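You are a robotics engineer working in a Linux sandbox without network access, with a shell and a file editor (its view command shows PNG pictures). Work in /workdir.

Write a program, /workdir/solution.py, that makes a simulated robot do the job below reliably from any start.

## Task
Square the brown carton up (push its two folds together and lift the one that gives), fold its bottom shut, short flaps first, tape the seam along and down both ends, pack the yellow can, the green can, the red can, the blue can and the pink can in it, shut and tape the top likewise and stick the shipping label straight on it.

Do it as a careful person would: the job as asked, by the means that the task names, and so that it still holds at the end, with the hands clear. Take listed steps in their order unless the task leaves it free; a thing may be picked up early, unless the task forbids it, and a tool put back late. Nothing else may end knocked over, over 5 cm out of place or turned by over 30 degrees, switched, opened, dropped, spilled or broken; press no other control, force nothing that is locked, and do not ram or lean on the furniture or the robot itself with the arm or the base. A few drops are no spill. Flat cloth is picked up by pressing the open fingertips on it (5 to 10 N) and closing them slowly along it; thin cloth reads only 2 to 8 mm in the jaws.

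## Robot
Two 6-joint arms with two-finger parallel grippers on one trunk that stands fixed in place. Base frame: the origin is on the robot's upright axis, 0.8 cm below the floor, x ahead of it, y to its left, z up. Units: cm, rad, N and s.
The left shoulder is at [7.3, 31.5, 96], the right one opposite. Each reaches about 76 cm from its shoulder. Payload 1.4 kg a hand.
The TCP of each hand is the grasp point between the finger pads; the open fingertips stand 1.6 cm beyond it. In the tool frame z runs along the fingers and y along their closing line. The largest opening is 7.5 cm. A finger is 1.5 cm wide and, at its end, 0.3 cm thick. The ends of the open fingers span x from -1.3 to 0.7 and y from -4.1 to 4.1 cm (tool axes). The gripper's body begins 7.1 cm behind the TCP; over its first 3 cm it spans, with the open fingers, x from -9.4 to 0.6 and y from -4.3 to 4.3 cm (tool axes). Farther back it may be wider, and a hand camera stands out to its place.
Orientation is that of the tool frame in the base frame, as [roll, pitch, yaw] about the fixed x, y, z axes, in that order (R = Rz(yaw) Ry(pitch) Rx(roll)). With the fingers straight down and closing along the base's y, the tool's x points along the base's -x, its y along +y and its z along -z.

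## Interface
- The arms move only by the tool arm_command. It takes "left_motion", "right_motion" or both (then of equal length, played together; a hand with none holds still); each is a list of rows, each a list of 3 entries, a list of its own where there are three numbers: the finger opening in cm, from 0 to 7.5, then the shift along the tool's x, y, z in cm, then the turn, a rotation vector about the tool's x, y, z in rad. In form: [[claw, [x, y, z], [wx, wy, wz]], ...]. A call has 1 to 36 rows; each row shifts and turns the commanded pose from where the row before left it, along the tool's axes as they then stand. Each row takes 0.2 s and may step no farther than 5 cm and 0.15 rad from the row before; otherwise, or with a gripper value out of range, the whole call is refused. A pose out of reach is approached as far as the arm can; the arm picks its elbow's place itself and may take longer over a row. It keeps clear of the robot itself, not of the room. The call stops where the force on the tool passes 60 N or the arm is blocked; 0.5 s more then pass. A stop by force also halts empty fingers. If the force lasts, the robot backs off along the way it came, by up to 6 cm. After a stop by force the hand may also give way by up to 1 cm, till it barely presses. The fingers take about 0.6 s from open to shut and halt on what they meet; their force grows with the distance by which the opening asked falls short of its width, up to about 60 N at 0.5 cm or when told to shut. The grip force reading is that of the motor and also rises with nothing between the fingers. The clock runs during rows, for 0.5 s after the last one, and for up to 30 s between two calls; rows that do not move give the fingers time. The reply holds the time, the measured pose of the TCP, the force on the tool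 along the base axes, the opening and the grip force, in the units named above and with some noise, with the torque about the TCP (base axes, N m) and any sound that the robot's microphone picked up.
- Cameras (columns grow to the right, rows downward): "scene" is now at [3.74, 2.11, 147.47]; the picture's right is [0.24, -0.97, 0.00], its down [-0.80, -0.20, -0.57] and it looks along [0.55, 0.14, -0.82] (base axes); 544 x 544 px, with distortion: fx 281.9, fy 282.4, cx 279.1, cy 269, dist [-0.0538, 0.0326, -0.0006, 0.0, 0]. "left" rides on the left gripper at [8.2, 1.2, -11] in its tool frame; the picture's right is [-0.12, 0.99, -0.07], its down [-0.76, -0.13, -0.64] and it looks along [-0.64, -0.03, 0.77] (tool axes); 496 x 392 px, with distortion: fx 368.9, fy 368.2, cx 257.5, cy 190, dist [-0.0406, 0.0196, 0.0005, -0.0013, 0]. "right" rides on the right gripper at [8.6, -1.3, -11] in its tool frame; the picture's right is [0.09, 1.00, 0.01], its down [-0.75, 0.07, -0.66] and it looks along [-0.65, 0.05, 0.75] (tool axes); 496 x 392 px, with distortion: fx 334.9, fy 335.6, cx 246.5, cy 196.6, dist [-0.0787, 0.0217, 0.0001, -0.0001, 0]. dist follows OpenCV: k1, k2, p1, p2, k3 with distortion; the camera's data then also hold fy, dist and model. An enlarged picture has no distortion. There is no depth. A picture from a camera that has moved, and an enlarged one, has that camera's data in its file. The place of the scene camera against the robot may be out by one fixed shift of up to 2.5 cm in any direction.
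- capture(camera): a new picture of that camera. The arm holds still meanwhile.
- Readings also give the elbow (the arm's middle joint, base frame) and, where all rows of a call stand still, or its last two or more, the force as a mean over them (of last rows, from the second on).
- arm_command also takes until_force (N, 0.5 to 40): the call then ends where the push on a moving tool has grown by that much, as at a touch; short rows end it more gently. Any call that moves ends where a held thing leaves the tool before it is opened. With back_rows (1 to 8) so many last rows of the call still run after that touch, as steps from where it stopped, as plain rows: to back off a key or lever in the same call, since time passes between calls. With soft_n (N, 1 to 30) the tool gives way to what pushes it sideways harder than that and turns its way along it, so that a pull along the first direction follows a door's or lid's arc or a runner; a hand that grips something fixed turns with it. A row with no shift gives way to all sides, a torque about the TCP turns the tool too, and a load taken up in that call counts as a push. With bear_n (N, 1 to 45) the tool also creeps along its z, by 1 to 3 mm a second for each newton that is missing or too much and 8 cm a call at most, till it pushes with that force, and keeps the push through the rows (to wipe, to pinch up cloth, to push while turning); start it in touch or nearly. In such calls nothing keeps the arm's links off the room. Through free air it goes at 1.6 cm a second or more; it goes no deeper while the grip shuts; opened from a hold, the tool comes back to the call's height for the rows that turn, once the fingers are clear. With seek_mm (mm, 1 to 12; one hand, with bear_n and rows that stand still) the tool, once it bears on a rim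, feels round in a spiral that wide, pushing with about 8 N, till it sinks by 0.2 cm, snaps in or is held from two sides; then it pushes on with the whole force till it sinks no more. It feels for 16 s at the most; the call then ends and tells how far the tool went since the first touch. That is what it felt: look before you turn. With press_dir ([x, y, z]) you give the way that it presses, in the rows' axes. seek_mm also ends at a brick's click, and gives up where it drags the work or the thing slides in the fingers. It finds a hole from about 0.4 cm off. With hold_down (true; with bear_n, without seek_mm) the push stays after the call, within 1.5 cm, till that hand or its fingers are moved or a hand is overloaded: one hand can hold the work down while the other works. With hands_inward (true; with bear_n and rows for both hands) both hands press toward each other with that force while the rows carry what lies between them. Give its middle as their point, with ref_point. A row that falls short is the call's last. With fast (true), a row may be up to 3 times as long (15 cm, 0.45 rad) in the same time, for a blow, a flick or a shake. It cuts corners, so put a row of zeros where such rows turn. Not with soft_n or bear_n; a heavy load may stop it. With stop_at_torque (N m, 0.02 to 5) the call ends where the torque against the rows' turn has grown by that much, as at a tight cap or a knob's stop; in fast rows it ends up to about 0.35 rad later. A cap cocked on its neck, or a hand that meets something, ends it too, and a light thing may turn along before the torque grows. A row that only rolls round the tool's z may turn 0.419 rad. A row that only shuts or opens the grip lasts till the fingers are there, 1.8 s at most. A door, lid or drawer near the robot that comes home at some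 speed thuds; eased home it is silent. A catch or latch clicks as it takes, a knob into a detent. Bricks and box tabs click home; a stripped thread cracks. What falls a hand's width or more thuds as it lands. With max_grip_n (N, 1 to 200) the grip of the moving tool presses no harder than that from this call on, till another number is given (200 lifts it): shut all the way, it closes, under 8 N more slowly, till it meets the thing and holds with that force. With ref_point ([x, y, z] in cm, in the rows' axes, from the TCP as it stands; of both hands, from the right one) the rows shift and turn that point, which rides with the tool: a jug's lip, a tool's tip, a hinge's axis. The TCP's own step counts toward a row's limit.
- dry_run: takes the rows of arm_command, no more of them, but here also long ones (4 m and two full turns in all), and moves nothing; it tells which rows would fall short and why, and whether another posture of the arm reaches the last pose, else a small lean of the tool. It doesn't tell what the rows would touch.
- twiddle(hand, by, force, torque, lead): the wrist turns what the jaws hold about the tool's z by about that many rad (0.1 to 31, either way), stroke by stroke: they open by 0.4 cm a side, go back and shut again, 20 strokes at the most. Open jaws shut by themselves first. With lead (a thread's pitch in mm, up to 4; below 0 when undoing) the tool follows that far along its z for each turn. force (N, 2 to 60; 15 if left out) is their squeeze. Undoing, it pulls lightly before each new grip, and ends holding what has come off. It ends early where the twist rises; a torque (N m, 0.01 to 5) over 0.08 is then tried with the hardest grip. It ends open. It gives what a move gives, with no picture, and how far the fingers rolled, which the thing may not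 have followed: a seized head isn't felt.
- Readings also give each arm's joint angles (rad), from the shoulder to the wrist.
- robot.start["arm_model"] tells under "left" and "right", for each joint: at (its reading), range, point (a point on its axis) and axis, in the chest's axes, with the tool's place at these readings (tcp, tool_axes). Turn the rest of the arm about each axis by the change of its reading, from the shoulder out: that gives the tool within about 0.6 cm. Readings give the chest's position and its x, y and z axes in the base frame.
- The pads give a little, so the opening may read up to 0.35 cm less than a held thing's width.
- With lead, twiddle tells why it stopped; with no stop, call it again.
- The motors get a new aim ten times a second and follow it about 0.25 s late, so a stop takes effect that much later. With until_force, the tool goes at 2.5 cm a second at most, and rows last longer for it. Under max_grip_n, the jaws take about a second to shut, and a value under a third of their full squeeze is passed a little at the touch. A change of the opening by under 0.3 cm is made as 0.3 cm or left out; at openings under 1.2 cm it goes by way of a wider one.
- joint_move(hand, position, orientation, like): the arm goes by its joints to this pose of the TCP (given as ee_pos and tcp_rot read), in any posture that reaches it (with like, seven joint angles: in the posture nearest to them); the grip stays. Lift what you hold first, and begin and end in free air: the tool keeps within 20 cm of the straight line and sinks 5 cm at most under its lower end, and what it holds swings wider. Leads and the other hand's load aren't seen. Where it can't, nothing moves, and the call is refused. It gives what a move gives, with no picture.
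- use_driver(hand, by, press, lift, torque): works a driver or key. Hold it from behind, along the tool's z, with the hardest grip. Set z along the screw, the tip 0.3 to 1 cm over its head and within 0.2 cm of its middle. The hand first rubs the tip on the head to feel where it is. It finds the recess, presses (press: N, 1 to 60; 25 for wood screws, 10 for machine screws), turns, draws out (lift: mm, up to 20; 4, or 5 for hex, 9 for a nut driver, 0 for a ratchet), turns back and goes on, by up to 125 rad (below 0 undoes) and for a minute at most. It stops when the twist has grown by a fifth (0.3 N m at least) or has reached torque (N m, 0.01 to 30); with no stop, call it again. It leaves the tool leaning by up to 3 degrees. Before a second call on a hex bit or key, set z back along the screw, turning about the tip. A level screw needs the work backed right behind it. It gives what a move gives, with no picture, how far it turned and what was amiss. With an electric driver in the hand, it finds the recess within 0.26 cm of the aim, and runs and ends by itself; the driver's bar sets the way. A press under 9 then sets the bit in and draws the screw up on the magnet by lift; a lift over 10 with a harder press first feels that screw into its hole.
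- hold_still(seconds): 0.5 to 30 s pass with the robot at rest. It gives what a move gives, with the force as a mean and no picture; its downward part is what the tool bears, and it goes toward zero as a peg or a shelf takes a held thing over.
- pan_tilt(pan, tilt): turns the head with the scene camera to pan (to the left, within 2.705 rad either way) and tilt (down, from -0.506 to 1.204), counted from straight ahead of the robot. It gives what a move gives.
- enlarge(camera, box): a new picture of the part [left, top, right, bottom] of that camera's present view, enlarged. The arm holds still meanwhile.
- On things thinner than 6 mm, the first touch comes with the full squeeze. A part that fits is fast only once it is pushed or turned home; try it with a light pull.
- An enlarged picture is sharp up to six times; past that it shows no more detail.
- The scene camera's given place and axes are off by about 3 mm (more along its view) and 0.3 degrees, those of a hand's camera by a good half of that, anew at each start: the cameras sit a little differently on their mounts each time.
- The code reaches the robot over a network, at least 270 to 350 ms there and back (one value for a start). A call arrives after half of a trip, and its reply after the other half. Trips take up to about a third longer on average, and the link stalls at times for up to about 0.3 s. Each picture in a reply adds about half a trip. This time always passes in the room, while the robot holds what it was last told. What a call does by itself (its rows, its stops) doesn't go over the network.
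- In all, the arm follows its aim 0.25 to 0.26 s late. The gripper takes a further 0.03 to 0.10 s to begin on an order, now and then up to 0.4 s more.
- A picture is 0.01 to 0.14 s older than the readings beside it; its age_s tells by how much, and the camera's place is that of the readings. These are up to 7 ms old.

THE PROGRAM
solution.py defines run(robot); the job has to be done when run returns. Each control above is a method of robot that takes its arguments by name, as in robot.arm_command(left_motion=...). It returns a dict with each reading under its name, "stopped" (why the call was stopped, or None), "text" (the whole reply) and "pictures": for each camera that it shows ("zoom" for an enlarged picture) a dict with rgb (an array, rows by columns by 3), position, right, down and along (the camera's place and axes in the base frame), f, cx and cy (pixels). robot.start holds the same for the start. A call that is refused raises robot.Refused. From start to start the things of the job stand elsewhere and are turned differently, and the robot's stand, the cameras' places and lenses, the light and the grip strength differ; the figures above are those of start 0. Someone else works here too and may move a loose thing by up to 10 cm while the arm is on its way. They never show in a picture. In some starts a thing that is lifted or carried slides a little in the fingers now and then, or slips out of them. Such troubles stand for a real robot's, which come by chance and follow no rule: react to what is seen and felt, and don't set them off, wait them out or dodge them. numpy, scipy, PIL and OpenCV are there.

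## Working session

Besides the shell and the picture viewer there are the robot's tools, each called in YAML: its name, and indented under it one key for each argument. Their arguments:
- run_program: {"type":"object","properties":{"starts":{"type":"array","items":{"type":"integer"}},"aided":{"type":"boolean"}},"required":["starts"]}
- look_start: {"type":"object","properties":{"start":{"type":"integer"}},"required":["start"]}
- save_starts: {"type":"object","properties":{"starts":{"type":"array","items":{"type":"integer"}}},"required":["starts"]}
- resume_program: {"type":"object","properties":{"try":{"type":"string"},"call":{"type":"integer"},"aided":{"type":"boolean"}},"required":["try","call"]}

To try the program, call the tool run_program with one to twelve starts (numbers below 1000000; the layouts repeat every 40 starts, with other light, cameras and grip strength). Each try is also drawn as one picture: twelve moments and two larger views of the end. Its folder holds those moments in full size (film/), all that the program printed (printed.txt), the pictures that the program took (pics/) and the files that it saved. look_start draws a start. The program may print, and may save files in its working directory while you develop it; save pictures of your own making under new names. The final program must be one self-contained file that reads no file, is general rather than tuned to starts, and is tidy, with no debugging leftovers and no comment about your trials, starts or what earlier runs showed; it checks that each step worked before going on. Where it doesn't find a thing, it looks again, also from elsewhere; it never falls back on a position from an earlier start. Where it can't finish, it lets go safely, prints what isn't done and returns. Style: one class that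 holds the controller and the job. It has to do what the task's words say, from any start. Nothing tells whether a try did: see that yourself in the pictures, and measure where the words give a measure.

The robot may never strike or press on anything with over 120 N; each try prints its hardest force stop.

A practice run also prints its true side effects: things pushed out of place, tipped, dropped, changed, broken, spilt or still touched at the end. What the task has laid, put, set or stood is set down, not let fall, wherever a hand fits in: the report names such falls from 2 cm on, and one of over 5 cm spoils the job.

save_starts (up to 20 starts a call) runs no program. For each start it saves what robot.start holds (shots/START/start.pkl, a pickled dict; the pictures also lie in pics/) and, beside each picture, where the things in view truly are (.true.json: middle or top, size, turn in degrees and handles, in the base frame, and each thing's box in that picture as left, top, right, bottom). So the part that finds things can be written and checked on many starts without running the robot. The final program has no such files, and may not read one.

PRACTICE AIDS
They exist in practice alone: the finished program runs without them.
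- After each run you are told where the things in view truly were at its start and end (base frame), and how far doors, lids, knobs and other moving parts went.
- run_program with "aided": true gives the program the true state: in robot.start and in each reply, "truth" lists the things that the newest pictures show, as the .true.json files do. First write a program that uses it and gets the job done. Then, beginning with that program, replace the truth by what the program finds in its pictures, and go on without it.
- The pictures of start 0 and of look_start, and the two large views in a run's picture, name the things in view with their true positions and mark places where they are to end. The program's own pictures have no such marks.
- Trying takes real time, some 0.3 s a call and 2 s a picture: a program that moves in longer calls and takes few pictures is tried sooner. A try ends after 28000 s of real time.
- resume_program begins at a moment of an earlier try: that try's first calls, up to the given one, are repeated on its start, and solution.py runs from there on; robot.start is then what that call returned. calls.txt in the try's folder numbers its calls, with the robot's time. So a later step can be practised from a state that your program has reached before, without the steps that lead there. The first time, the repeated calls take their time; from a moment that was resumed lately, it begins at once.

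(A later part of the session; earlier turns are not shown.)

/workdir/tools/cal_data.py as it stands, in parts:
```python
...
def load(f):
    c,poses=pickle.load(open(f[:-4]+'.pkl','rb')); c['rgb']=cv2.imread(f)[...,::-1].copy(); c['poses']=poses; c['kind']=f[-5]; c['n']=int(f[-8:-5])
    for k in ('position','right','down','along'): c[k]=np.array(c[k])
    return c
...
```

```bash
cd /workdir && cat src/60_tape.py src/70_label.py src/90_run.py src/dev.py x/full.py; cat tools/lg.sh tools/sum.sh tools/ov.py tools/b.py
```

```text
    # ------------------------------------------------------------------ taping

    @staticmethod
    def gun_grasp(way):
        """The aim (gun frame) at the handle: 1 is the grasp for taping, -1 has the hand the other way round."""
        return GUN_GRIP + (way - 1) * 0.7 * X, frame(vec(0.4 - 0.11 * way, 0, -1), way * X), 5.5, NIL

    def take_gun(self):
        """Takes it for taping; if it points the wrong way for that, it is laid aside first."""
        def cost(pose):
            balls = pose[0] + GUN_BALLS[:, :3] @ pose[1].T, GUN_BALLS[:, 3]
            room = min(*self.gaps(balls, 'table', *GUN_PARTS).values(), *[self.inside_table(p) - 2 for p in balls[0]])
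            return (norm(pose[0] - self.gun[0]) + pose[0][1] + 30 * max(3 - room, 0)
                    + 300 * max(0.25 - self.margin('right', placed(pose, self.gun_grasp(1))), 0))

        if self.margin('right', placed(self.gun, self.gun_grasp(1))) < -0.15:
            self.grip_gun(-1)
            self.gun_home = self.gun_home or self.gun
            self.put_gun_down(min(((vec(x, y, self.gun[0][2]), turn(2, rad(yaw))) for x in range(28, 50, 3)
                                   for y in range(-46, -29, 3) for yaw in (-80, -95)), key=cost))
        self.grip_gun(1)

    def grip_gun(self, way):
        grasp = self.gun_grasp(way)
        for _ in range(4):
            before = self.gun
            self.travel('right', changed(grasp, 9 * Z), self.gun)
            self.see_gun('right')
            if apart(self.gun, before) < 2 and self.aim['right'][2] == grasp[2]:
                self.move(self.gun, 2, right=[changed(grasp, 5 * Z), grasp])
                self.grip(0, 'right')
                if 1.5 < self.opening('right') < 3:
                    self.hold_gun_at(*grasp[:2])
                    for part in GUN_PARTS:
                        del self.obstacles[part]
                    self.nudge('right', 12 * Z)
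                    return
                self.grip(5.5, 'right')
                self.nudge('right', 9 * Z)
        raise RuntimeError('the tape gun could not be gripped')

    def hold_gun_at(self, p, axes):
        """Notes the tool's pose in the gun's frame."""
        self.held['right'] = {'name': 'tape gun', 'grasp': (p, axes, 0, NIL), 'tip': (GUN_ROLLER - p) @ axes, 'weight': 4.5,
                              'middle': (vec(2, -0.5, 0) - p) @ axes,
                              'balls': np.c_[(GUN_BALLS[:, :3] - p) @ axes, GUN_BALLS[:, 3]]}

    def put_gun_down(self, pose):
        grasp, self.gun = self.held['right']['grasp'], pose
        self.travel('right', changed(grasp, 11 * Z), pose)
        self.move(pose, right=changed(grasp, 1.5 * Z))
        self.move(pose, 0.5, right=changed(grasp, 0.3 * Z))
        self.held['right'] = None
        self.move(pose, right=grasp, dwell=2)
        self.grip(5, 'right')
        self.nudge('right', 9 * Z)
        self.see_gun('right')

    def roller_at(self, x, z, lean, along=0, up=0):
        """The aim (carton frame) with the roller over the seam and the handle leaning toward the robot."""
        axes = turn(1, -rad(lean)) @ np.c_[-Z, X, -Y]
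        aim = placed((vec(x, 0, z) - axes @ GUN_ROLLER, axes), self.held['right']['grasp'])
        return changed(aim, force=vec(along, 0, up))

    def roll(self, *waypoints, step=0.5, dwell=0):
        """Moves the gun while the left hand leans against its push; gives the roller's x and z, and the replies."""
        hold, along = self.aim['left'], self.carton[1][:, 0]
        aims = [placed(self.carton, self.roller_at(*waypoint)) for waypoint in waypoints]
        text = self.move(step=step, dwell=dwell, right=aims,
                         left=[changed(hold, force=hold[3] * Z - along * (aim[3] @ along)) for aim in aims])
        x, y, z = (self.tip('right') - self.carton[0]) @ self.carton[1]
        self.log('roll', vec(*waypoints[-1]), 'at', vec(x, y, z), 'F', (self.push('right') @ self.carton[1]).round(), 'lean', round(deg(np.arcsin((self.pose('right')[1] @ self.held['right']['grasp'][1].T)[2, 1]))), 'rips', text.count('rip,') + text.count('rip\n') + text.endswith('rip'))  #DEV
        return x, z, text

    @staticmethod
    def across_seam(height, opening, force=0):
        """The left hand's aim with one fingertip on each long flap, at the near end."""
        return touch(vec(-6.5, 0, height + 0.2), frame(0.3 * X - Z, -X), opening, -force * Z)

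    def hold_flaps_shut(self):
        self.approach(left=lambda: self.across_seam(8.5, 7.5))
        self.move(self.carton, 1, dwell=3, left=[self.across_seam(*waypoint) for waypoint in (
            (7, 7.5), (3.6, 7.5), (2, 6.3, 4), (1, 5.7, 8), (0, 5.5, 24), (0, 3, 24))])
        self.expect('the long flaps do not go down', 'left')

    def tape_seam(self):
        """With the flaps held shut: up the far end, along the seam and down the near end, feeling for both edges."""
        def beside_seam(height, force=0):
            return touch(vec(-2, 6.3, height + 0.2), self.long_fork('left', 90)[1], 0, -force * Z)

        self.flaps[:] = 90
        self.see_carton()
        self.travel('right', self.roller_at(14.5, 3, 12), self.carton)
        self.picture('right')  #DEV
        self.move(self.carton, right=[self.roller_at(14, -6, 8), self.roller_at(12.4, -6, 8)])
        wall = self.roll((11.5, -6, 8, -6), dwell=2)[0]
        x = wall = self.roll((wall, -5, 8, -5, 1), (wall, -1.5, 14, -4.5, 1), step=0.4)[0]
        for height in np.arange(-1.1, 4, 0.35):
            x, top, _ = self.roll((wall, height, 14, -4.5 if x > wall - 0.3 else -2.5, 0.7), step=0.2)
            if x < wall - 1:
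                break
        top = self.roll((wall - 1.2, top + 0.1, 14))[1]
        self.roll((wall - 1.2, top - 0.1, 14, 0, -5.5))
        top = self.roll((wall - 5.5, top, 3, -1, -6))[1]
        self.move(left=[changed(self.aim['left']), changed(self.aim['left'], self.carton[1] @ vec(-2, 2, 2.5))])
        self.move(self.carton, left=[changed(beside_seam(3), vec(-4, 1, 0)), beside_seam(3), beside_seam(0), beside_seam(0, 20)])
        self.snap('hold2', self.carton[0], 16)  #DEV
        top = self.roll((0, top, 20, -1, -6), (-7, top, 38, -1, -6), (-9.5, top, 43, -1, -4.5), step=0.6)[1]
        for place in np.arange(-10.2, -16, -0.5):
            x, z, _ = self.roll((place, top, 45, -0.5, np.interp(place, (-11.7, -10.7), (-2.7, -4))), step=0.25)
            if z < top - 0.7:
                break
        x = self.roll((x, top - 1.5, 50, 0, -1), (x, top - 1.7, 54, 4, -1), step=0.4)[0]
        x, z, _ = self.roll((x, top - 6.2, 54, 4.5, -1.5), step=0.4)
        self.cut_tape(x, z)
        self.move(self.carton, left=[beside_seam(0), beside_seam(7)])

    def cut_tape(self, x, z):
        text = self.roll((x, z, 40, 5), (x - 0.5, z - 0.3, 28, 5), dwell=1)[2]
        text += self.roll((x - 3, z, 30), (x - 3.5, 7, 30), step=1.5)[2]
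        self.snap('cut', self.carton[0], 16)  #DEV
        if 'snap' not in text:
            raise RuntimeError('the tape was not cut')

    # ------------------------------------------------------------------ the label

    @staticmethod
    def at_label(camera, pitch, opening):
        """The aim (label frame) with one finger over and one under the label's free end."""
        return touch(vec(1.4 - LABEL[0] / 2, 0, -0.15), turn(1, rad(pitch)) @ frame(X, camera * Y), opening)

    def label_grasp(self):
        """The side of the right hand's camera and the pitch of its fingers that suit the feeder's place."""
        def worth(grasp):
            aims = [placed(self.label, changed(self.at_label(*grasp, 2.5), way)) for way in (NIL, -4 * X, 10 * Z)]
            gap = min(self.gaps(self.balls_at('right', *aims), 'feeder').values())
            return min(self.margin('right', *aims), 0.25) + min(gap, 0.7) / 5 - grasp[1] / 200

        return max(product((-1, 1), (30, 38)), key=worth)

    def take_label(self, camera, pitch):
        aim = self.at_label(camera, pitch, 2.5)
        for _ in range(4):
            before = self.label
            self.travel('right', changed(aim, vec(-4, 0, 0.6)), self.label)
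            self.see_label()
            if norm(self.label[0] - before[0]) < 1.5:
                self.move(self.label, 0.7, right=aim)
                self.move(self.label, 0.3, right=changed(aim, 0.8 * Z, 0), dwell=2)
                self.move(self.label, 1, right=changed(aim, vec(-1, 0, 14), 0))
                balls = (vec(-2, 0, -2), vec(1, -2, -5), vec(1, 2, -5)) - aim[0]
                self.held['right'] = {'name': 'label', 'tip': FINGERTIP, 'weight': 0, 'middle': NIL,
                                      'balls': np.c_[balls @ aim[1], [4] * 3]}
                self.picture('right')  #DEV
                if self.label_at(self.label) is None:
                    return
                self.held['right'] = None
        raise RuntimeError('the label could not be taken')

    def stick_label(self):
        """Lays it on a long flap from its far end on, pins it with the left hand, lets go and presses it all over."""
        def lay(droop, opening=0):
            return touch(5 * X - turn(1, rad(droop)) @ X * 9.5, self.at_label(camera, 22, 0)[1], opening)

        def dab(x, y, height=0, force=0):
            return touch(vec(x, y, height + 0.3), frame(-0.25 * Y - Z, Y), 3, -force * Z)

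        camera, pitch = self.label_grasp()
        self.turn_shut_carton(self.on_bench(1, 4, 20))
        self.take_label(camera, pitch)
        self.approach(right=lambda: changed(lay(36), vec(0, -3, 5)))
        place = (self.carton[0] - 3 * self.carton[1][:, 1], self.carton[1])
        self.move(place, 0.7, right=[lay(droop) for droop in (36, 28, 20, 14, 8)])
        self.held['right'] = None
        self.travel('left', dab(3, 0, 6), place)
        self.move(place, 1, left=[dab(3, 0), dab(3, 0, 0, 9)], dwell=1)
        self.move(place, 0.5, right=[changed(lay(8, 1.5), way) for way in (0.7 * Z, vec(-5, 0, 1.5))])
        self.nudge('right', 5 * Z)
        self.park('right')
        self.move(place, left=[dab(3, 0), dab(3, 0, 1.2)])
        for y, x in product((0, -2.5, 2.5), (3.2, 1.6, 0, -1.6, -3.2)):
            self.move(place, left=[dab(x, y, 1.2), dab(x, y), dab(x, y, 0, 12), dab(x, y, 0, 12), dab(x, y), dab(x, y, 1.2)])
        self.nudge('left', 6 * Z)
        self.park('left')
        label = self.label_at(place)
        if label is None or apart(label, place) > 3.5:
            raise RuntimeError('the label does not lie straight on the carton')

    # ------------------------------------------------------------------ the job

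    def on_bench(self, x, y, yaw):
        """A pose of the standing carton, near the place of work."""
        return vec(self.bench[0] + x, self.bench[1] + y, self.carton[0][2]), turn(2, rad(yaw))

    def let_go(self):
        """Eases off, puts back what the hands carry, and takes them out of the way."""
        self.move(**{hand: (*self.pose(hand), self.aim[hand][2], NIL) for hand in HANDS})
        self.move(dwell=2, **{hand: changed(self.aim[hand], opening=0 if self.held[hand] else max(self.aim[hand][2], 5))
                              for hand in HANDS})
        self.move(**{hand: changed(self.aim[hand], np.clip(self.table + 29 - self.tip(hand)[2], 0, 12) * Z)
                     for hand in HANDS})
        for hand in sorted(HANDS, key=lambda hand: -self.tip(hand)[2]):
            name = self.held[hand]['name'] if self.held[hand] else ''
            if name == 'tape gun':
                self.put_gun_down(self.gun)
            elif name.endswith('can'):
                self.travel(hand, changed(self.held[hand]['from'], 11 * Z, 0))
                self.set_can_down(hand, name.split()[0], self.held[hand]['from'], 7.5)
                self.nudge(hand, 7 * Z)
            self.park(hand)

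    def attempt(self, step, *arguments, tries=3):
        """Runs a step; where it fails, lets go, looks at everything again and begins the step anew."""
        for left in range(tries)[::-1]:
            try:
                self.save(step.__name__ + ' ' + ' '.join(a for a in arguments if isinstance(a, str)))  #DEV
                return step(*arguments)
            except RuntimeError as trouble:
                self.log('TROUBLE', trouble)  #DEV
                if not left:
                    raise
                print(f'Trying again: {trouble}.')
            self.let_go()
            self.see_carton()
            for colour in SLOTS:
                if colour not in self.packed and colour not in self.obstacles:
                    self.see_can(colour, 'scene')

    def lay_carton_open(self):
        if self.shear < 5:
            self.make_room()
        self.save('room')  #DEV
        self.open_carton()

    def square_up(self):
        self.attempt(self.lay_carton_open, tries=5)
        self.attempt(self.stand_carton_up)
        self.attempt(self.true_carton_up)

    def shut_bottom(self):
        self.turn_carton(self.on_bench(-2, 0, -90))
        self.splay_long_flaps(rock=8)
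        self.fold_bottom_short_flaps()
        self.save('shorts')  #DEV
        self.turn_carton(self.on_bench(-0.5, -1, -16))
        self.fold_bottom_long_flaps()

    def tape_bottom(self):
        self.take_gun()
        self.hold_flaps_shut()
        self.tape_seam()
        self.put_gun_down(self.gun)

    def pack_cans(self):
        self.attempt(self.turn_carton, self.on_bench(-3, 9, -18))
        self.park('right')
        for colour in SLOTS:
            self.attempt(self.pack_can, colour, tries=4)

    def shut_top(self):
        self.turn_carton(self.on_bench(-2, 5, 0))
        self.splay_long_flaps()
        self.save('splayed')  #DEV
        self.fold_top_short_flaps()
        self.save('shorts')  #DEV
        self.fold_top_long_flaps()
        self.hold_flaps_shut()
        self.slide_shut_carton(self.on_bench(0, 0, -16))

    def tape_top(self):
        if not self.aim['left'][3].any():
            self.hold_flaps_shut()
        self.take_gun()
        self.tape_seam()
        self.put_gun_down(self.gun)

    def put_gun_back(self):
        if self.gun_home is not None:
            self.grip_gun(-1)
            self.put_gun_down(self.gun_home)

    def steps(self):
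        def attempts(step):
            return lambda: self.attempt(step)

        return {'measuring the arms': self.calibrate, 'finding the things': self.survey,
                'squaring the carton up': self.square_up, 'folding its bottom shut': attempts(self.shut_bottom),
                'taping the bottom': attempts(self.tape_bottom), 'turning the carton over': attempts(self.turn_carton_over),
                'packing the cans': self.pack_cans, 'folding the top shut': attempts(self.shut_top),
                'taping the top': attempts(self.tape_top), 'putting the tape gun back': attempts(self.put_gun_back),
                'sticking the label on': lambda: self.attempt(self.stick_label, tries=1)}

    def work(self):
        steps = self.steps()
        try:
            for name in list(steps):
                steps[name]()
                del steps[name]
            print('The carton is packed, taped and labelled.')
        except (RuntimeError, self.robot.Refused) as trouble:
            print(f'Stopped: {trouble}. Not done: {", ".join(steps)}.')
            self.log('FAILED |', trouble)  #DEV
            with suppress(RuntimeError, self.robot.Refused):
                self.let_go()


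def run(robot):
    CartonPacker(robot).work()

import pickle, base64, json, traceback, time
np.set_printoptions(precision=2,suppress=True,linewidth=170)
class Dev(CartonPacker):
    def __init__(s,robot,state=None):
        s.n=0; super().__init__(robot); s.__dict__.update(state or {})
        if state and 'overview' in state: s.overview['rgb']=cv2.imdecode(s.overview['rgb'],1)
    def log(s,*a):
        with open('log.txt','a') as f: print(f'[{s.n}]',*[round(float(v),2) if isinstance(v,float) else v for v in a],file=f)
    def dump(s,name,v): pickle.dump(v,open(name+'.pkl','wb'))
    def save(s,tag=''):
        s.dump(f'state_{s.n}',{k:v for k,v in s.__dict__.items() if k not in('robot','reading','misses','last_match')}|({'overview':s.overview|{'rgb':cv2.imencode('.jpg',s.overview['rgb'],[1,97])[1]}} if hasattr(s,'overview') else {})|{'reading':{k:v for k,v in s.reading.items() if k!='pictures'}}); s.log('CHECKPOINT',tag,'t',s.reading['t'])
    def call(s,name,**kw):
        s.n+=1; r=super().call(name,**kw)
        if getattr(s,'leant',0)>8: s.log('LEANT',s.leant)
        s.leant=0
        if r.get('stopped'): s.log('STOP',r['stopped'])
        for l in r['text'].split('\n'):
            if l and not l.startswith(('t:','left_','right_','chest','head','left joints','right joints','stopped','taken','stops so far')) and 'times; it has' not in l and set(l[7:].split(', '))!={'rip'}: s.log('TEXT',l)
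        if r.get('truth') and r.get('pictures'): json.dump(r['truth'],open(f'truth_{s.n:03d}.json','w'))
        return r
    def lead(s,h,aim):
        m=inverse(s.arm[h],*s.within_reach(h,aim)[:2])
        if m[1]<0 and getattr(s,'warned',0)!=s.n: s.warned=s.n; s.log('UNREACHABLE',h,aim[0],*m)
        return super().lead(h,aim)
    def picture(s,camera='scene',at=None,half=None):
        c=super().picture(camera,at,half); k=camera[0] if at is None else 'z'
        cv2.imwrite(f'p{s.n:03d}{k}.jpg',c['rgb'][...,::-1],[1,97]); s.dump(f'p{s.n:03d}{k}',{a:b for a,b in c.items() if a!='rgb'}|{'q':{h:s.joints(h) for h in HANDS},'w':{h:s.opening(h) for h in HANDS},'state':{k:v for k,v in s.__dict__.items() if k not in('robot','reading','overview','misses','last_match')}})
        return c
    def show(s,tag='',hands=HANDS):
        s.log(tag,*[v for h in hands for v in ('|',h[0],s.tip(h).round(1),'lag',s.lag(h).round(1),'F',s.push(h).round(0),'w',s.opening(h))])
    def seen(s,name,x,share):
        T=s.truth(); t=T.get({'carton':'brown carton','tape gun':'red tape gun','label on its feeder':'shipping label','label':'shipping label'}.get(name,name)); e=''
        if t and name!='carton': e='off %s'%np.r_[x[:2]-t['centre'][:2],x[2]-(t['foot_top_z'][1] if 'can' in name else t['centre'][2]),x[4]-t['size'][0]/2 if 'can' in name else (deg(x[3])-t['yaw']+45)%90-45].round(1)
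        elif t: e='T '+' '.join(''.join(w[:1] for w in k.split()[2:4])+'%.0f'%v['now'] for k,v in sorted(T.items()) if abs(v.get('now',0))>0.9 and k[-9:] not in ('back wall','ight wall') and (s.stance!='upright' or 'bottom' not in k))+(' tilt %d'%t['tilt'] if t['tilt']%90 else '')
        s.log('see',name,np.r_[x[:3].round(1),round(deg(x[3])),x[4:].round(0 if name=='carton' else 2)],round(share,2),e)
    def truth(s): return {t['name']:t for t in s.reading.get('truth',[])}
    def tell(s,tag=''):
        T=s.truth(); b=T.get('brown carton'); i=T.get('brown carton inside')
        if T: s.log(tag,'TRUE',' '.join(''.join(w[:2] for w in k.split()[2:4])+'=%.0f'%t['now'] for k,t in sorted(T.items()) if abs(t.get('now',0))>0.9 and k[-9:] not in ('back wall','ight wall')),b and (b['centre'],b['yaw'],b['tilt']),i and i['top'])
    def snap(s,tag='',at=None,half=22):
        c=s.picture('scene',at,half); s.tell(tag); return c

def guarded(job):
    def run(robot):
        s=Dev(robot,STATE)
        try: job(s)
        except Exception: s.log('FAILED',' | '.join(l.strip() for l in traceback.format_exc().split('\n')[3:] if l.strip(' ~^') and 'File' not in l)[-700:])
        s.save('end')
    return run
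def job(s):
    if 'FAKE' in globals(): s.calibrate=lambda:(s.park(*HANDS),setattr(s,'overview',s.picture()))
    s.work()
if 'FAKE' in globals(): exec(open('/workdir/x/fakestubs.py').read())
#!/bin/bash
# lg.sh run start from [to] : compact log between call numbers
awk -v a=${3:-0} -v b=${4:-9999} '{n=substr($1,2)+0} n>=a&&n<=b' /workdir/runs/$(printf %03d $((10#$1)))_start$2/log.txt | grep -v -e TRUE -e tips | sed -E "s/np.float64\(([-0-9]*\.[0-9]{2})[0-9e-]*\)/\1/g; s/  +/ /g; s/\[ /[/g; s/ \]/]/g; s/\.([] ])/\1/g; s/\('[a-z]', .*//; s/FAILED.*\| (self[^|]*\|)?[^|]*\|/FAILED/; s/CHECKPOINT/CP/" | cut -c1-${W:-170}
#!/bin/bash
# summary of the latest batch (or of runs matching $1)
cd /workdir/runs; p=${1:-$(ls -t | head -1 | cut -c1-3)}
for d in ${p}_*; do echo "$d: $(grep CHECKPOINT $d/log.txt | tail -2 | head -1 | sed 's/CHECKPOINT //') || $(grep -h 'FAILED\|STOP\|heard: [^rs]' $d/log.txt | sed 's/FAILED.*|//; s/RuntimeError: //' | cut -c1-${W:-130} | head -${N:-3} | tr '\n' ';')"; done; date
# ov.py run n n.. : pictures with modelled fingertips and carton edges
import sys; sys.path.insert(0,"/workdir/tools"); from o import *
ims=[]; run=None
for n in sys.argv[1:]:
    if 'start' in n: run=n; continue
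    c=loadp(run,int(n)); s=offline(c); im=np.uint8(255*(c['rgb'][...,::-1]/255.)**0.6)
    for h in HANDS:
        p,ax=s.pose(h); draw(im,c,[p+ax@vec(0,k*c['w'][h]/2,z) for k in(-1,1) for z in (1.6,0.6,-0.4,-1.4)],(0,255,255),1)
    if s.table: 
        for pts,_ in cshape(s)(np.r_[s.carton[0],yaw_of(s.carton),s.shear,s.flaps],c['position']): draw(im,c,pts,(0,255,0),1)
    cv2.putText(im,run[-2:]+' '+n,(5,20),0,.6,(0,255,255),1); ims.append(im)
k=int(os.environ.get('S',520)); sheet(ims,min(len(ims),int(os.environ.get('C',3))),(k,k))
#!/usr/bin/env python3
# b.py x/file.py [run call] -> dev build ; b.py final -> clean build.  Always writes core.py (dev classes) for offline use
import sys,base64,glob,re,os
os.chdir('/workdir'); rd=lambda f:open(f).read() if os.path.exists(f) else ''
code=''.join(rd(f) for f in sorted(glob.glob('src/[0-9]*.py')))
for k in ('CONSTANTS','HELPERS','SHAPES','INIT'): code=code.replace('#'+k+'\n',rd(f'src/{k.lower()}.py'))
open('core.py','w').write(code+rd('src/dev.py'))
if len(sys.argv)<2: sys.exit()
if sys.argv[1]=='final': code=re.sub(r'^.*#DEV\n','',code,flags=re.M)
else:
    st='STATE=None\n'
    if len(sys.argv)>2:
        d=glob.glob('runs/'+sys.argv[2]+('' if 'start' in sys.argv[2] else '*'))[0]
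        import zlib
        st='import zlib\nSTATE=pickle.loads(zlib.decompress(base64.b64decode(%r)))\n'%base64.b64encode(zlib.compress(open(f'{d}/state_{sys.argv[3]}.pkl','rb').read())).decode()
    src=re.sub(r'^#include (\S+)$',lambda m:rd(m.group(1)),rd(sys.argv[1]),flags=re.M)
    code+=rd('src/dev.py')+st+src+'\nrun=guarded(job)\n'
compile(code,'s','exec'); open('solution.py','w').write(code)
```

```bash
cd /workdir && rm -f /tmp/m.jpg; S=520 C=3 python3 tools/ov.py 087_start83 194 087_start85 211 087_start88 239; W=150 tools/lg.sh 87 83 170 200; W=150 tools/lg.sh 87 88 225 242
```

```text
[170] expect a short flap does not fold [-0.1 -0.4 -0.1] [0.3 0.5 -0]
[173] see carton [39.5 0.1 93 -91 88 65 65 -5 1] 0.91 T bb-2 fb-2 lb49 lw87 rb50 rt1
[174] expect a short flap does not go down [0.1 -0.1 -0.3] [0.1 -0.1 -0.3]
[176] see carton [39.5 -0.1 93 -91 88 95 98 -5 1] 0.96 T bb-2 fb-2 lb80 lw87 rb81 rt1
[177] expect a short flap does not go down [-0.1 -0.1 0] [-0.1 0.1 0.2]
[179] see carton [39.5 -0.1 93 -91 87 95 95 -4 0] 0.96 T bb-2 fb-2 lb99 lw87 rb100 rt1
[179] CP shorts t 349.9
[182] see carton [39.5 0 93 -91 87 95 94 -4 0] 0.87 T bb-2 fb-2 lb99 lw87 rb100
[188] see carton [41 -1 93 -15 86 97 95 -3 1] 0.79 T bb-2 lb94 lt-1 lw87 rb95
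[191] see carton [41 -1 93 -15 86 97 95 -3 0] 0.94 T bb-2 lb94 lw87 rb95
[193] expect the right long flap does not fold [0.3 0.4 3.5]
[194] TROUBLE the right long flap does not fold
[200] see carton [41.4 0.7 93 -16 86 92 89 -3 3] 0.96 T 
[200] CP shut_bottom t 398.1
[227] see carton [38.8 -0.2 93.6 -90 89 1 -0 -2 5] 0.9 T bb3 bt1 lw88
[237] see carton [39.1 0.2 93.6 -91 89 2 0 -3 -0] 0.95 T bb-2 fb-1 lw86
[238] expect a short flap does not fold [1.9 -1.1 3.2] [2.2 -0 4]
[239] TROUBLE a short flap does not fold
```

View /tmp/m.jpg

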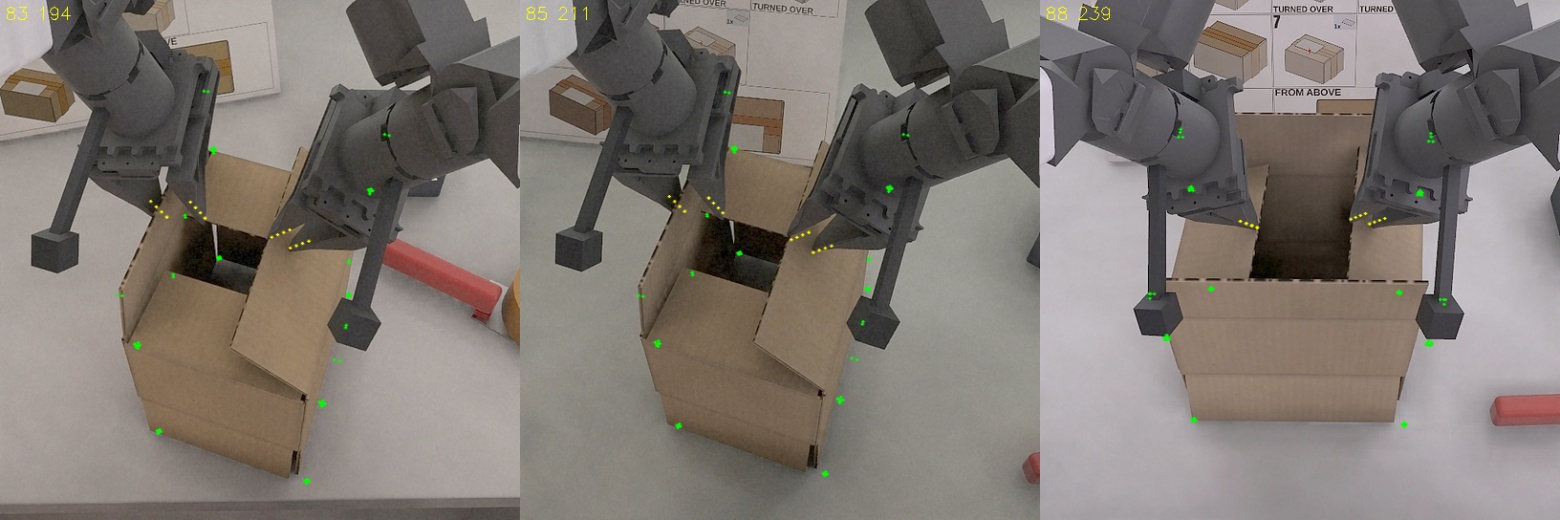

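```bash
cd /workdir && for s in 86 80; do grep -n "CHECKPOINT splayed" runs/087_start$s/log.txt | head -1; done; grep -n "CHECKPOINT splayed" runs/086_start85/log.txt runs/087_start89/log.txt | head -4; a=$(grep "CHECKPOINT splayed" runs/087_start86/log.txt | head -1 | sed -E 's/\[([0-9]+)\].*/\1/'); W=150 tools/lg.sh 87 86 $a $((a+22)); a=$(grep "CHECKPOINT splayed" runs/087_start80/log.txt | head -1 | sed -E 's/\[([0-9]+)\].*/\1/'); W=150 tools/lg.sh 87 80 $a $((a+14));  a=$(grep "CHECKPOINT splayed" runs/087_start89/log.txt | head -1 | sed -E 's/\[([0-9]+)\].*/\1/'); W=150 tools/lg.sh 87 89 $a $((a+34))
```

```text
210:[446] CHECKPOINT splayed t 921.4
214:[475] CHECKPOINT splayed t 987.9
runs/086_start85/log.txt:162:[397] CHECKPOINT splayed t 812.2
runs/086_start85/log.txt:177:[432] CHECKPOINT splayed t 896.7
runs/086_start85/log.txt:190:[466] CHECKPOINT splayed t 970.1
runs/087_start89/log.txt:175:[393] CHECKPOINT splayed t 808.3
[446] CP splayed t 921.4
[449] see carton [38 5.6 86.2 -3 92 0 0 -1 -1] 0.74 T bt-2 ft-1 lw87
[451] expect the near short flap does not fold [-0.2 -0.1 -0.7]
[453] see carton [36 5.8 86.2 -3 92 100 -10 -1 -1] 0.69 T bt-2 ft-1 lt1 lw87 rt94
[455] expect the far short flap does not fold [-0.4 -0 -1.2]
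[457] see carton [38 6.1 86.2 -3 92 96 20 -3 2] 0.55 T bt-2 ft-1 lt18 rt94
[458] expect the short flaps do not go down [-0.2 0.2 -0.8]
[460] see carton [38 6 86.2 -3 92 96 52 -3 1] 0.63 T bt-2 ft-1 lt18 lw87 rt94
[460] CP shorts t 958.5
[463] expect the right long flap does not fold [1.3 -2.4 5]
[464] TROUBLE the right long flap does not fold
[475] CP splayed t 987.9
[478] see carton [38.6 4.2 86.5 -1 91 0 0 5 -3] 0.74 T bt-1 ft-2 lw87
[480] expect the near short flap does not fold [-0.9 -0.3 -0.9]
[482] see carton [37.6 4.6 86.5 -1 91 96 0 0 -1] 0.71 T bt-1 ft-2 lt2 lw87 rt103
[484] expect the far short flap does not fold [1.5 -0.4 2]
[485] TROUBLE the far short flap does not fold
[393] CP splayed t 808.3
[396] see carton [38.5 6 84.8 -1 91 0 2 0 -3] 0.75 T bt-2 ft-1 lw88
[398] expect the near short flap does not fold [-0.1 -0 -0.7]
[400] see carton [38 6 84.8 -1 91 89 0 1 -3] 0.7 T bt-2 ft-1 lt1 lw88 rt98
[402] expect the far short flap does not fold [-0.5 0.2 -0.5]
[404] see carton [38.3 6.3 84.8 -2 91 96 39 -2 0] 0.56 T bt-2 ft-1 lt48 rt98
[405] expect the short flaps do not go down [-0.1 0.4 -0.8]
[407] see carton [38.3 6.2 84.8 -1 94 96 94 -1 -1] 0.68 T bt-2 ft-1 lt97 lw88 rt98
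[407] CP shorts t 845.7
[410] expect the right long flap does not fold [0.3 0.3 -0.3]
[414] see carton [38.7 6.2 84.8 0 95 90 93 90 -1] 0.95 T bt-2 ft90 lt90 lw88 rt90
[416] expect the left long flap does not fold [-0.2 -0.3 0]
[418] see carton [38.6 6 84.8 -1 95 90 90 90 42] 0.95 T bt45 ft90 lt90 lw88 rt90
[420] see carton [38.6 6 84.8 -1 95 90 90 89 38] 0.73 T bt45 ft90 lt90 lw88 rt90
[421] expect the long flaps do not go down [-0.9 0.3 -0.7]
[424] CP tape_top t 896.3
[426] see tape gun [38 -36 76.2 -70] 0.99 off [-0.7 0 0 0.8]
```

```bash
cd /workdir && rm -f /tmp/m.jpg; S=520 C=3 python3 tools/ov.py 087_start86 449 453 457 087_start80 482 485 087_start89 400
```

```text
(no output)
```

View /tmp/m.jpg

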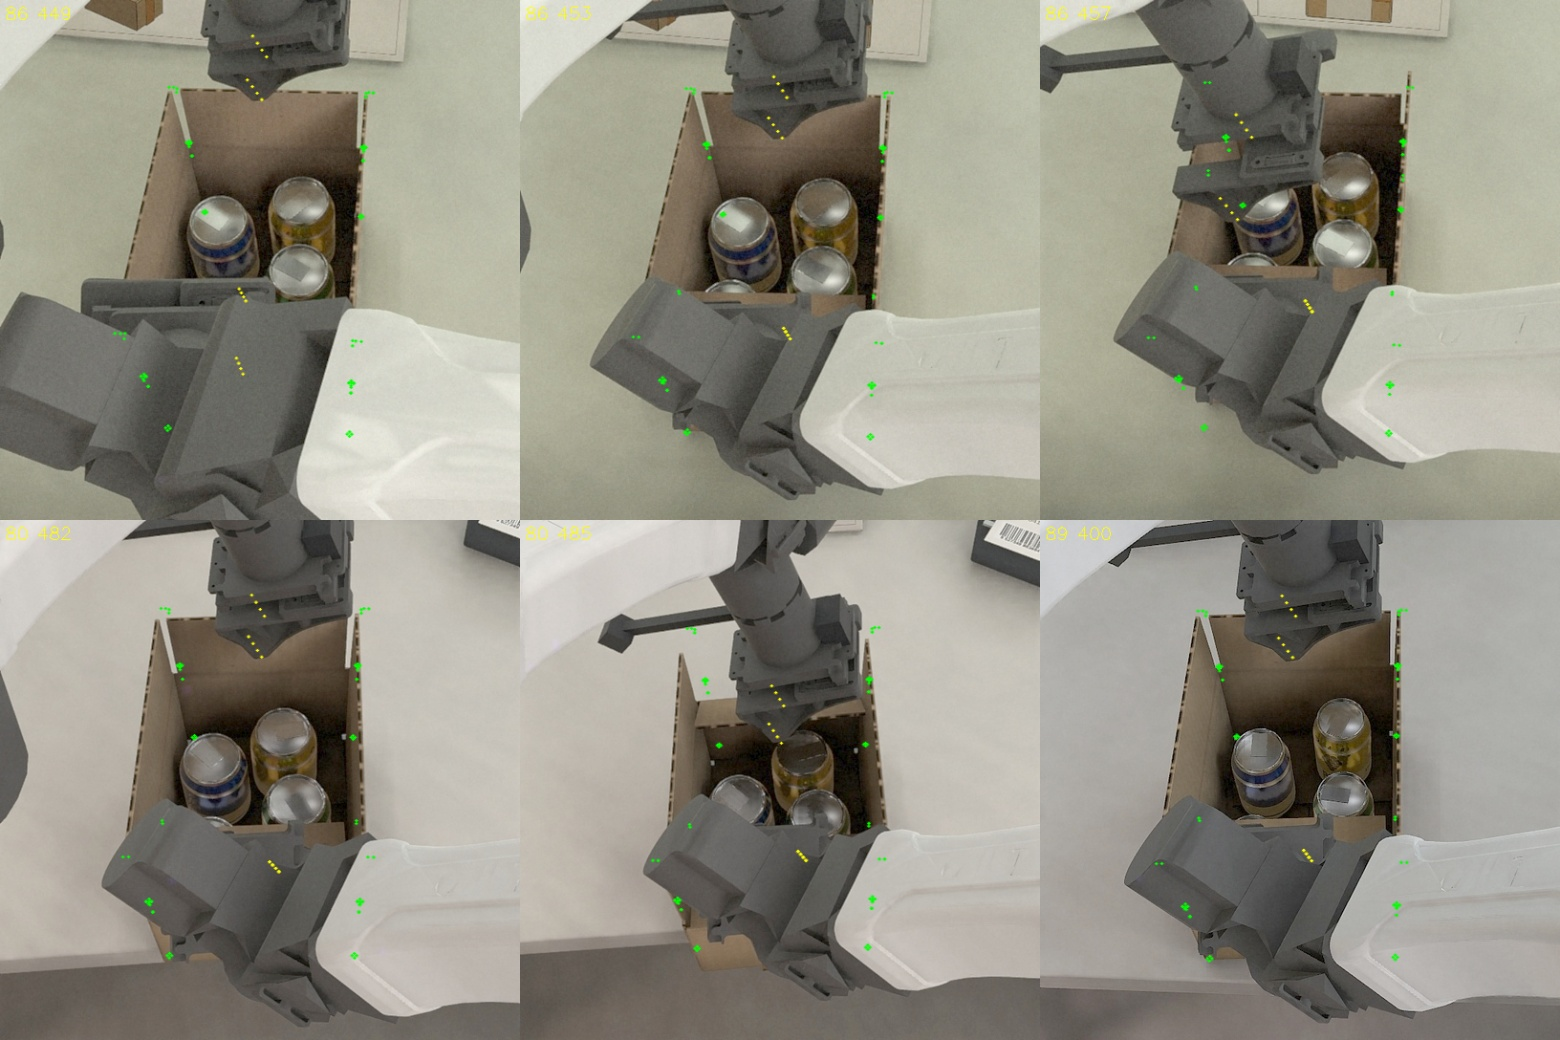

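```bash
cd /workdir && cat tools/o.py tools/tc.py; python3 - <<'E'
import json
T=json.load(open('runs/087_start86/truth_453.json'))
for t in T:
    if 'carton' in t['name']: print(str(t)[:330])
E
```

```text
import sys,glob,os; sys.path.insert(0,'/workdir'); os.environ['OMP_NUM_THREADS']='1'
from core import *
def rundir(r=None): return sorted(glob.glob('/workdir/runs/*'),key=os.path.getmtime)[-1] if r is None else glob.glob('/workdir/runs/'+str(r).zfill(3)+('' if 'start' in str(r) else '_*'))[0]
def loadf(f):
    c=pickle.load(open(f[:-4]+'.pkl','rb')); c['rgb']=cv2.imread(f)[...,::-1].copy(); t=os.path.dirname(f)+'/truth_'+os.path.basename(f)[1:-5]+'.json'
    c['truth']={a['name']:a for a in json.load(open(t))} if os.path.exists(t) else {}; return c
def loadp(run,n): return loadf(glob.glob(rundir(run)+'/p%03d?.jpg'%n)[0])
def shot_truth(k):
    return {t['name']:t for f in glob.glob(f'/workdir/shots/{k}/pics/*.true.json') for t in json.load(open(f))['things']}
def draw(im,c,P,col=(0,255,255),r=1):
    for u in project(c,np.array(P)).reshape(-1,2): cv2.circle(im,(int(u[0]*8),int(u[1]*8)),r*8,col,-1,cv2.LINE_AA,3)
def sheet(ims,cols,size=None,f='/tmp/m.jpg'):
    ims=[cv2.resize(i,size,interpolation=cv2.INTER_AREA) for i in ims] if size else list(ims); ims+=[ims[0]*0]*(-len(ims)%cols)
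    cv2.imwrite(f,np.vstack([np.hstack(ims[i:i+cols]) for i in range(0,len(ims),cols)]))
def offline(c,f=None):
    "a Dev with the state of a saved picture"
    s=Dev.__new__(Dev); s.__dict__.update(c['state']); s.joints=lambda h:c['q'][h]; s.opening=lambda h:c['w'][h]; s.overview=c; s.log=lambda *a:None
    c.setdefault('camera','scene' if c['rgb'].shape[0]==c['rgb'].shape[1] else min(HANDS,key=lambda h:norm(s.pose(h)[0]-c['position'])))
    return s
def overlay(s,text=''):
    c,canvas,clear,_=s.last_match; im=np.clip(c['rgb'][...,::-1]*1.3,0,255).astype(np.uint8); k=cv2.resize(canvas,im.shape[1::-1],interpolation=0)
    im[cv2.resize(clear,im.shape[1::-1],interpolation=0)==0,0]=120
    im[:-1,:-1][(k[1:,:-1]!=k[:-1,:-1])|(k[:-1,1:]!=k[:-1,:-1])]=(0,255,0); cv2.putText(im,text,(5,30),0,1,(0,255,255),2); return im
def lognums(d,key): return [int(l[1:l.index(']')]) for l in open(d+'/log.txt') if key in l]
def cshape(s):
    def shape(x,eye):
        p,axes=pose_of(x)
        if s.stance!='lying': return carton_shape((p, axes), p[2] - s.table, x[4], x[5:], eye, 'red' not in s.obstacles)
        rim = turn(1, -rad(x[4])) @ X * WIDTH / 2 + vec(0, -HEIGHT / 2, BOARD / 2)
        return carton_shape((p + axes @ rim, axes @ turn(0, np.pi / 2)), HEIGHT + FLAP, x[4], x[5:], eye)
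    return shape
# carton finder against truth on saved pictures:  tc.py run [n...]   |  tc.py all
import sys; sys.path.insert(0,"/workdir/tools"); from o import *
import re; cv2.setNumThreads(1)
for k in ('EW','ES','PW'):
    if k in os.environ: setattr(Dev,k,float(os.environ[k]))
def one(d,ns=None):
    ims=[]; out=[]; off=None; rng=np.random.default_rng(0)
    L=[]
    for l in open(d+'/log.txt'):
        if '   carton' not in l: continue
        n=int(l[1:l.index(']')]); f=f'{d}/p{n:03d}z.jpg'
        if os.path.exists(f): L.append((n,f,vec(*map(float,re.findall(r'-?\d+\.?\d*',l.split('carton')[1])[:9]))))
    lv=lognums(d,'level')
    if not lv: return np.zeros((0,10)),[],NIL
    n,f,t=[a for a in L if a[0]<lv[0]][-1]; c=loadf(f); s=offline(c); g=t.copy(); g[3]=rad(g[3])
    off=s.match(c,cshape(s),[g],np.diag([1,1,1,0.06,0,0,0,0,0]))[0][:3]-t[:3]
    for n,f,t in L:
        if ns and n not in ns: continue
        c=loadf(f); s=offline(c); s.table+=off[2]
        g=np.r_[s.carton[0]+off+rng.normal(size=3)*(.3,.3,0),yaw_of(s.carton),180-s.shear if s.stance=='upright' else s.shear,s.flaps]
        if 'MOVE' in os.environ: a=rng.uniform(0,7); g[:4]+=vec(np.cos(a),np.sin(a),0,0)*rng.uniform(3,10)+vec(0,0,0,rng.uniform(-.3,.3))
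        x,sh=s.match(c,cshape(s),around(g,10,2.5),np.diag(vec(1,1,0,0.06,(2 if s.flaps.any() or s.stance=='upright' else 5)*(s.shear>5),*[10*(s.stance!='lying')]*4)))
        e=x-t; e[:3]-=off; e[3]=(deg(x[3])-t[3]+180)%360-180
        if s.stance=='upright': e[4]=x[4]-(180-t[4])
        out.append(np.r_[n,e[[0,1,3,4,5,6,7,8]],sh]); ims.append(overlay(s,str(n)) if ns else 0)
    return np.array(out),ims,off
def show(o): print(int(o[0]),'%.1f %.1f'%tuple(o[1:3]),*o[3:9].round().astype(int),'%.2f'%o[9],end=' | ')
if __name__=='__main__':
  if sys.argv[1]=='all':
    from multiprocessing import Pool
    ds=sorted(glob.glob('runs/085_*'))+['runs/084_start46']; R=Pool(2).map(one,ds)
    for d,(out,_,off) in zip(ds,R):
        if len(out) and 'Q' not in os.environ:
            print(d[5:],off,'med',np.median(out[:,1:3],0),end=': ')
            for o in out:
                if (abs(o[1:9])>(.7,.7,3.5,5,12,12,12,12)).any() or o[9]<.7: show(o)
            print()
    A=np.vstack([r[0] for r in R])[:,1:9]; print(len(A),'mean',A.mean(0),'\nsd',A.std(0),'\n95',np.percentile(abs(A),95,axis=0))
  else:
    ims=[]
    for a in sys.argv[1:]:
        r,ns=a.split(':'); out,im,_=one(rundir(r),[int(n) for n in ns.split(',')]); ims+=im
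        for o in out: show(o)
    sheet(ims,min(len(ims),4),(440,440))
{'name': 'brown carton', 'centre': [38.8, -2.0, 80.1], 'size': [21.0, 11.1, 0.4], 'yaw': 176.0, 'tilt': 90, 'foot_top_z': [74.5, 85.6]}
{'name': 'brown carton inside', 'top': [39.3, 5.6, 75.1], 'size': [19.8, 13.8], 'yaw': 176.0}
{'name': 'brown carton right top flap', 'centre': [32.2, 6.3, 85.0], 'handles': [[35.1, 6.2, 84.7]], 'moves': 'turns', 'axis': [0.02, 1.0, 0.0], 'pivot': [28.4, 6.4, 85.3], 'now': 94.4, 'shut_open': [90.0, 0.0]}
{'name': 'brown carton left top flap', 'centre': [49.6, 4.9, 89.1], 'handles': [[49.5, 4.9, 92.1]], 'moves': 'turns', 'axis': [-0.02, -1.0, 0.0], 'pivot': [49.7, 4.9, 85.3], 'now': 1.4, 'shut_open': [90.0, 0.0]}
{'name': 'brown carton right wall', 'centre': [28.4, 6.4, 80.1], 'moves': 'turns', 'axis': [0.0, 0.0, -1.0], 'pivot': [28.3, -1.1, 80.1], 'now': 87.4, 'shut_open': [90.0, 0.0]}
{'name': 'brown carton front top flap', 'centre': [38.8, -2.1, 89.5], 'handles': [[38.8, -2.1, 92.4]], 'moves': 'turns', 'axis': [-1.0, 0.07, 0.0], 'pivot': [38.8, -2.0, 85.6], 'now': -1.1, 'shut_open': [90.0, 0.0]}
{'name': 'brown carton back top flap', 'centre': [39.2, 13.5, 89.5], 'handles': [[39.2, 13.5, 92.4]], 'moves': 'turns', 'axis': [1.0, -0.07, 0.0], 'pivot': [39.2, 13.4, 85.7], 'now': -1.6, 'shut_open': [90.0, 0.0]}
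{'name': 'brown carton right bottom flap', 'centre': [32.2, 6.3, 74.9], 'handles': [[35.1, 3.8, 74.9]], 'moves': 'turns', 'axis': [-0.02, -1.0, 0.0], 'pivot': [28.4, 6.4, 74.9], 'now': 89.7, 'shut_open': [90.0, 0.0]}
{'name': 'brown carton left wall', 'centre': [49.7, 4.9, 80.1], 'moves': 'turns', 'axis': [0.0, 0.0, -1.0], 'pivot': [49.7, 12.4, 80.1], 'now': 87.4, 'shut_open': [90.0, 0.0]}
{'name': 'brown carton back wall', 'centre': [39.2, 13.4, 80.1], 'moves': 'turns', 'axis': [0.0, 0.0, -1.0], 'pivot': [28.7, 13.9, 80.1], 'now': 92.6, 'shut_open': [90.0, 0.0]}
```

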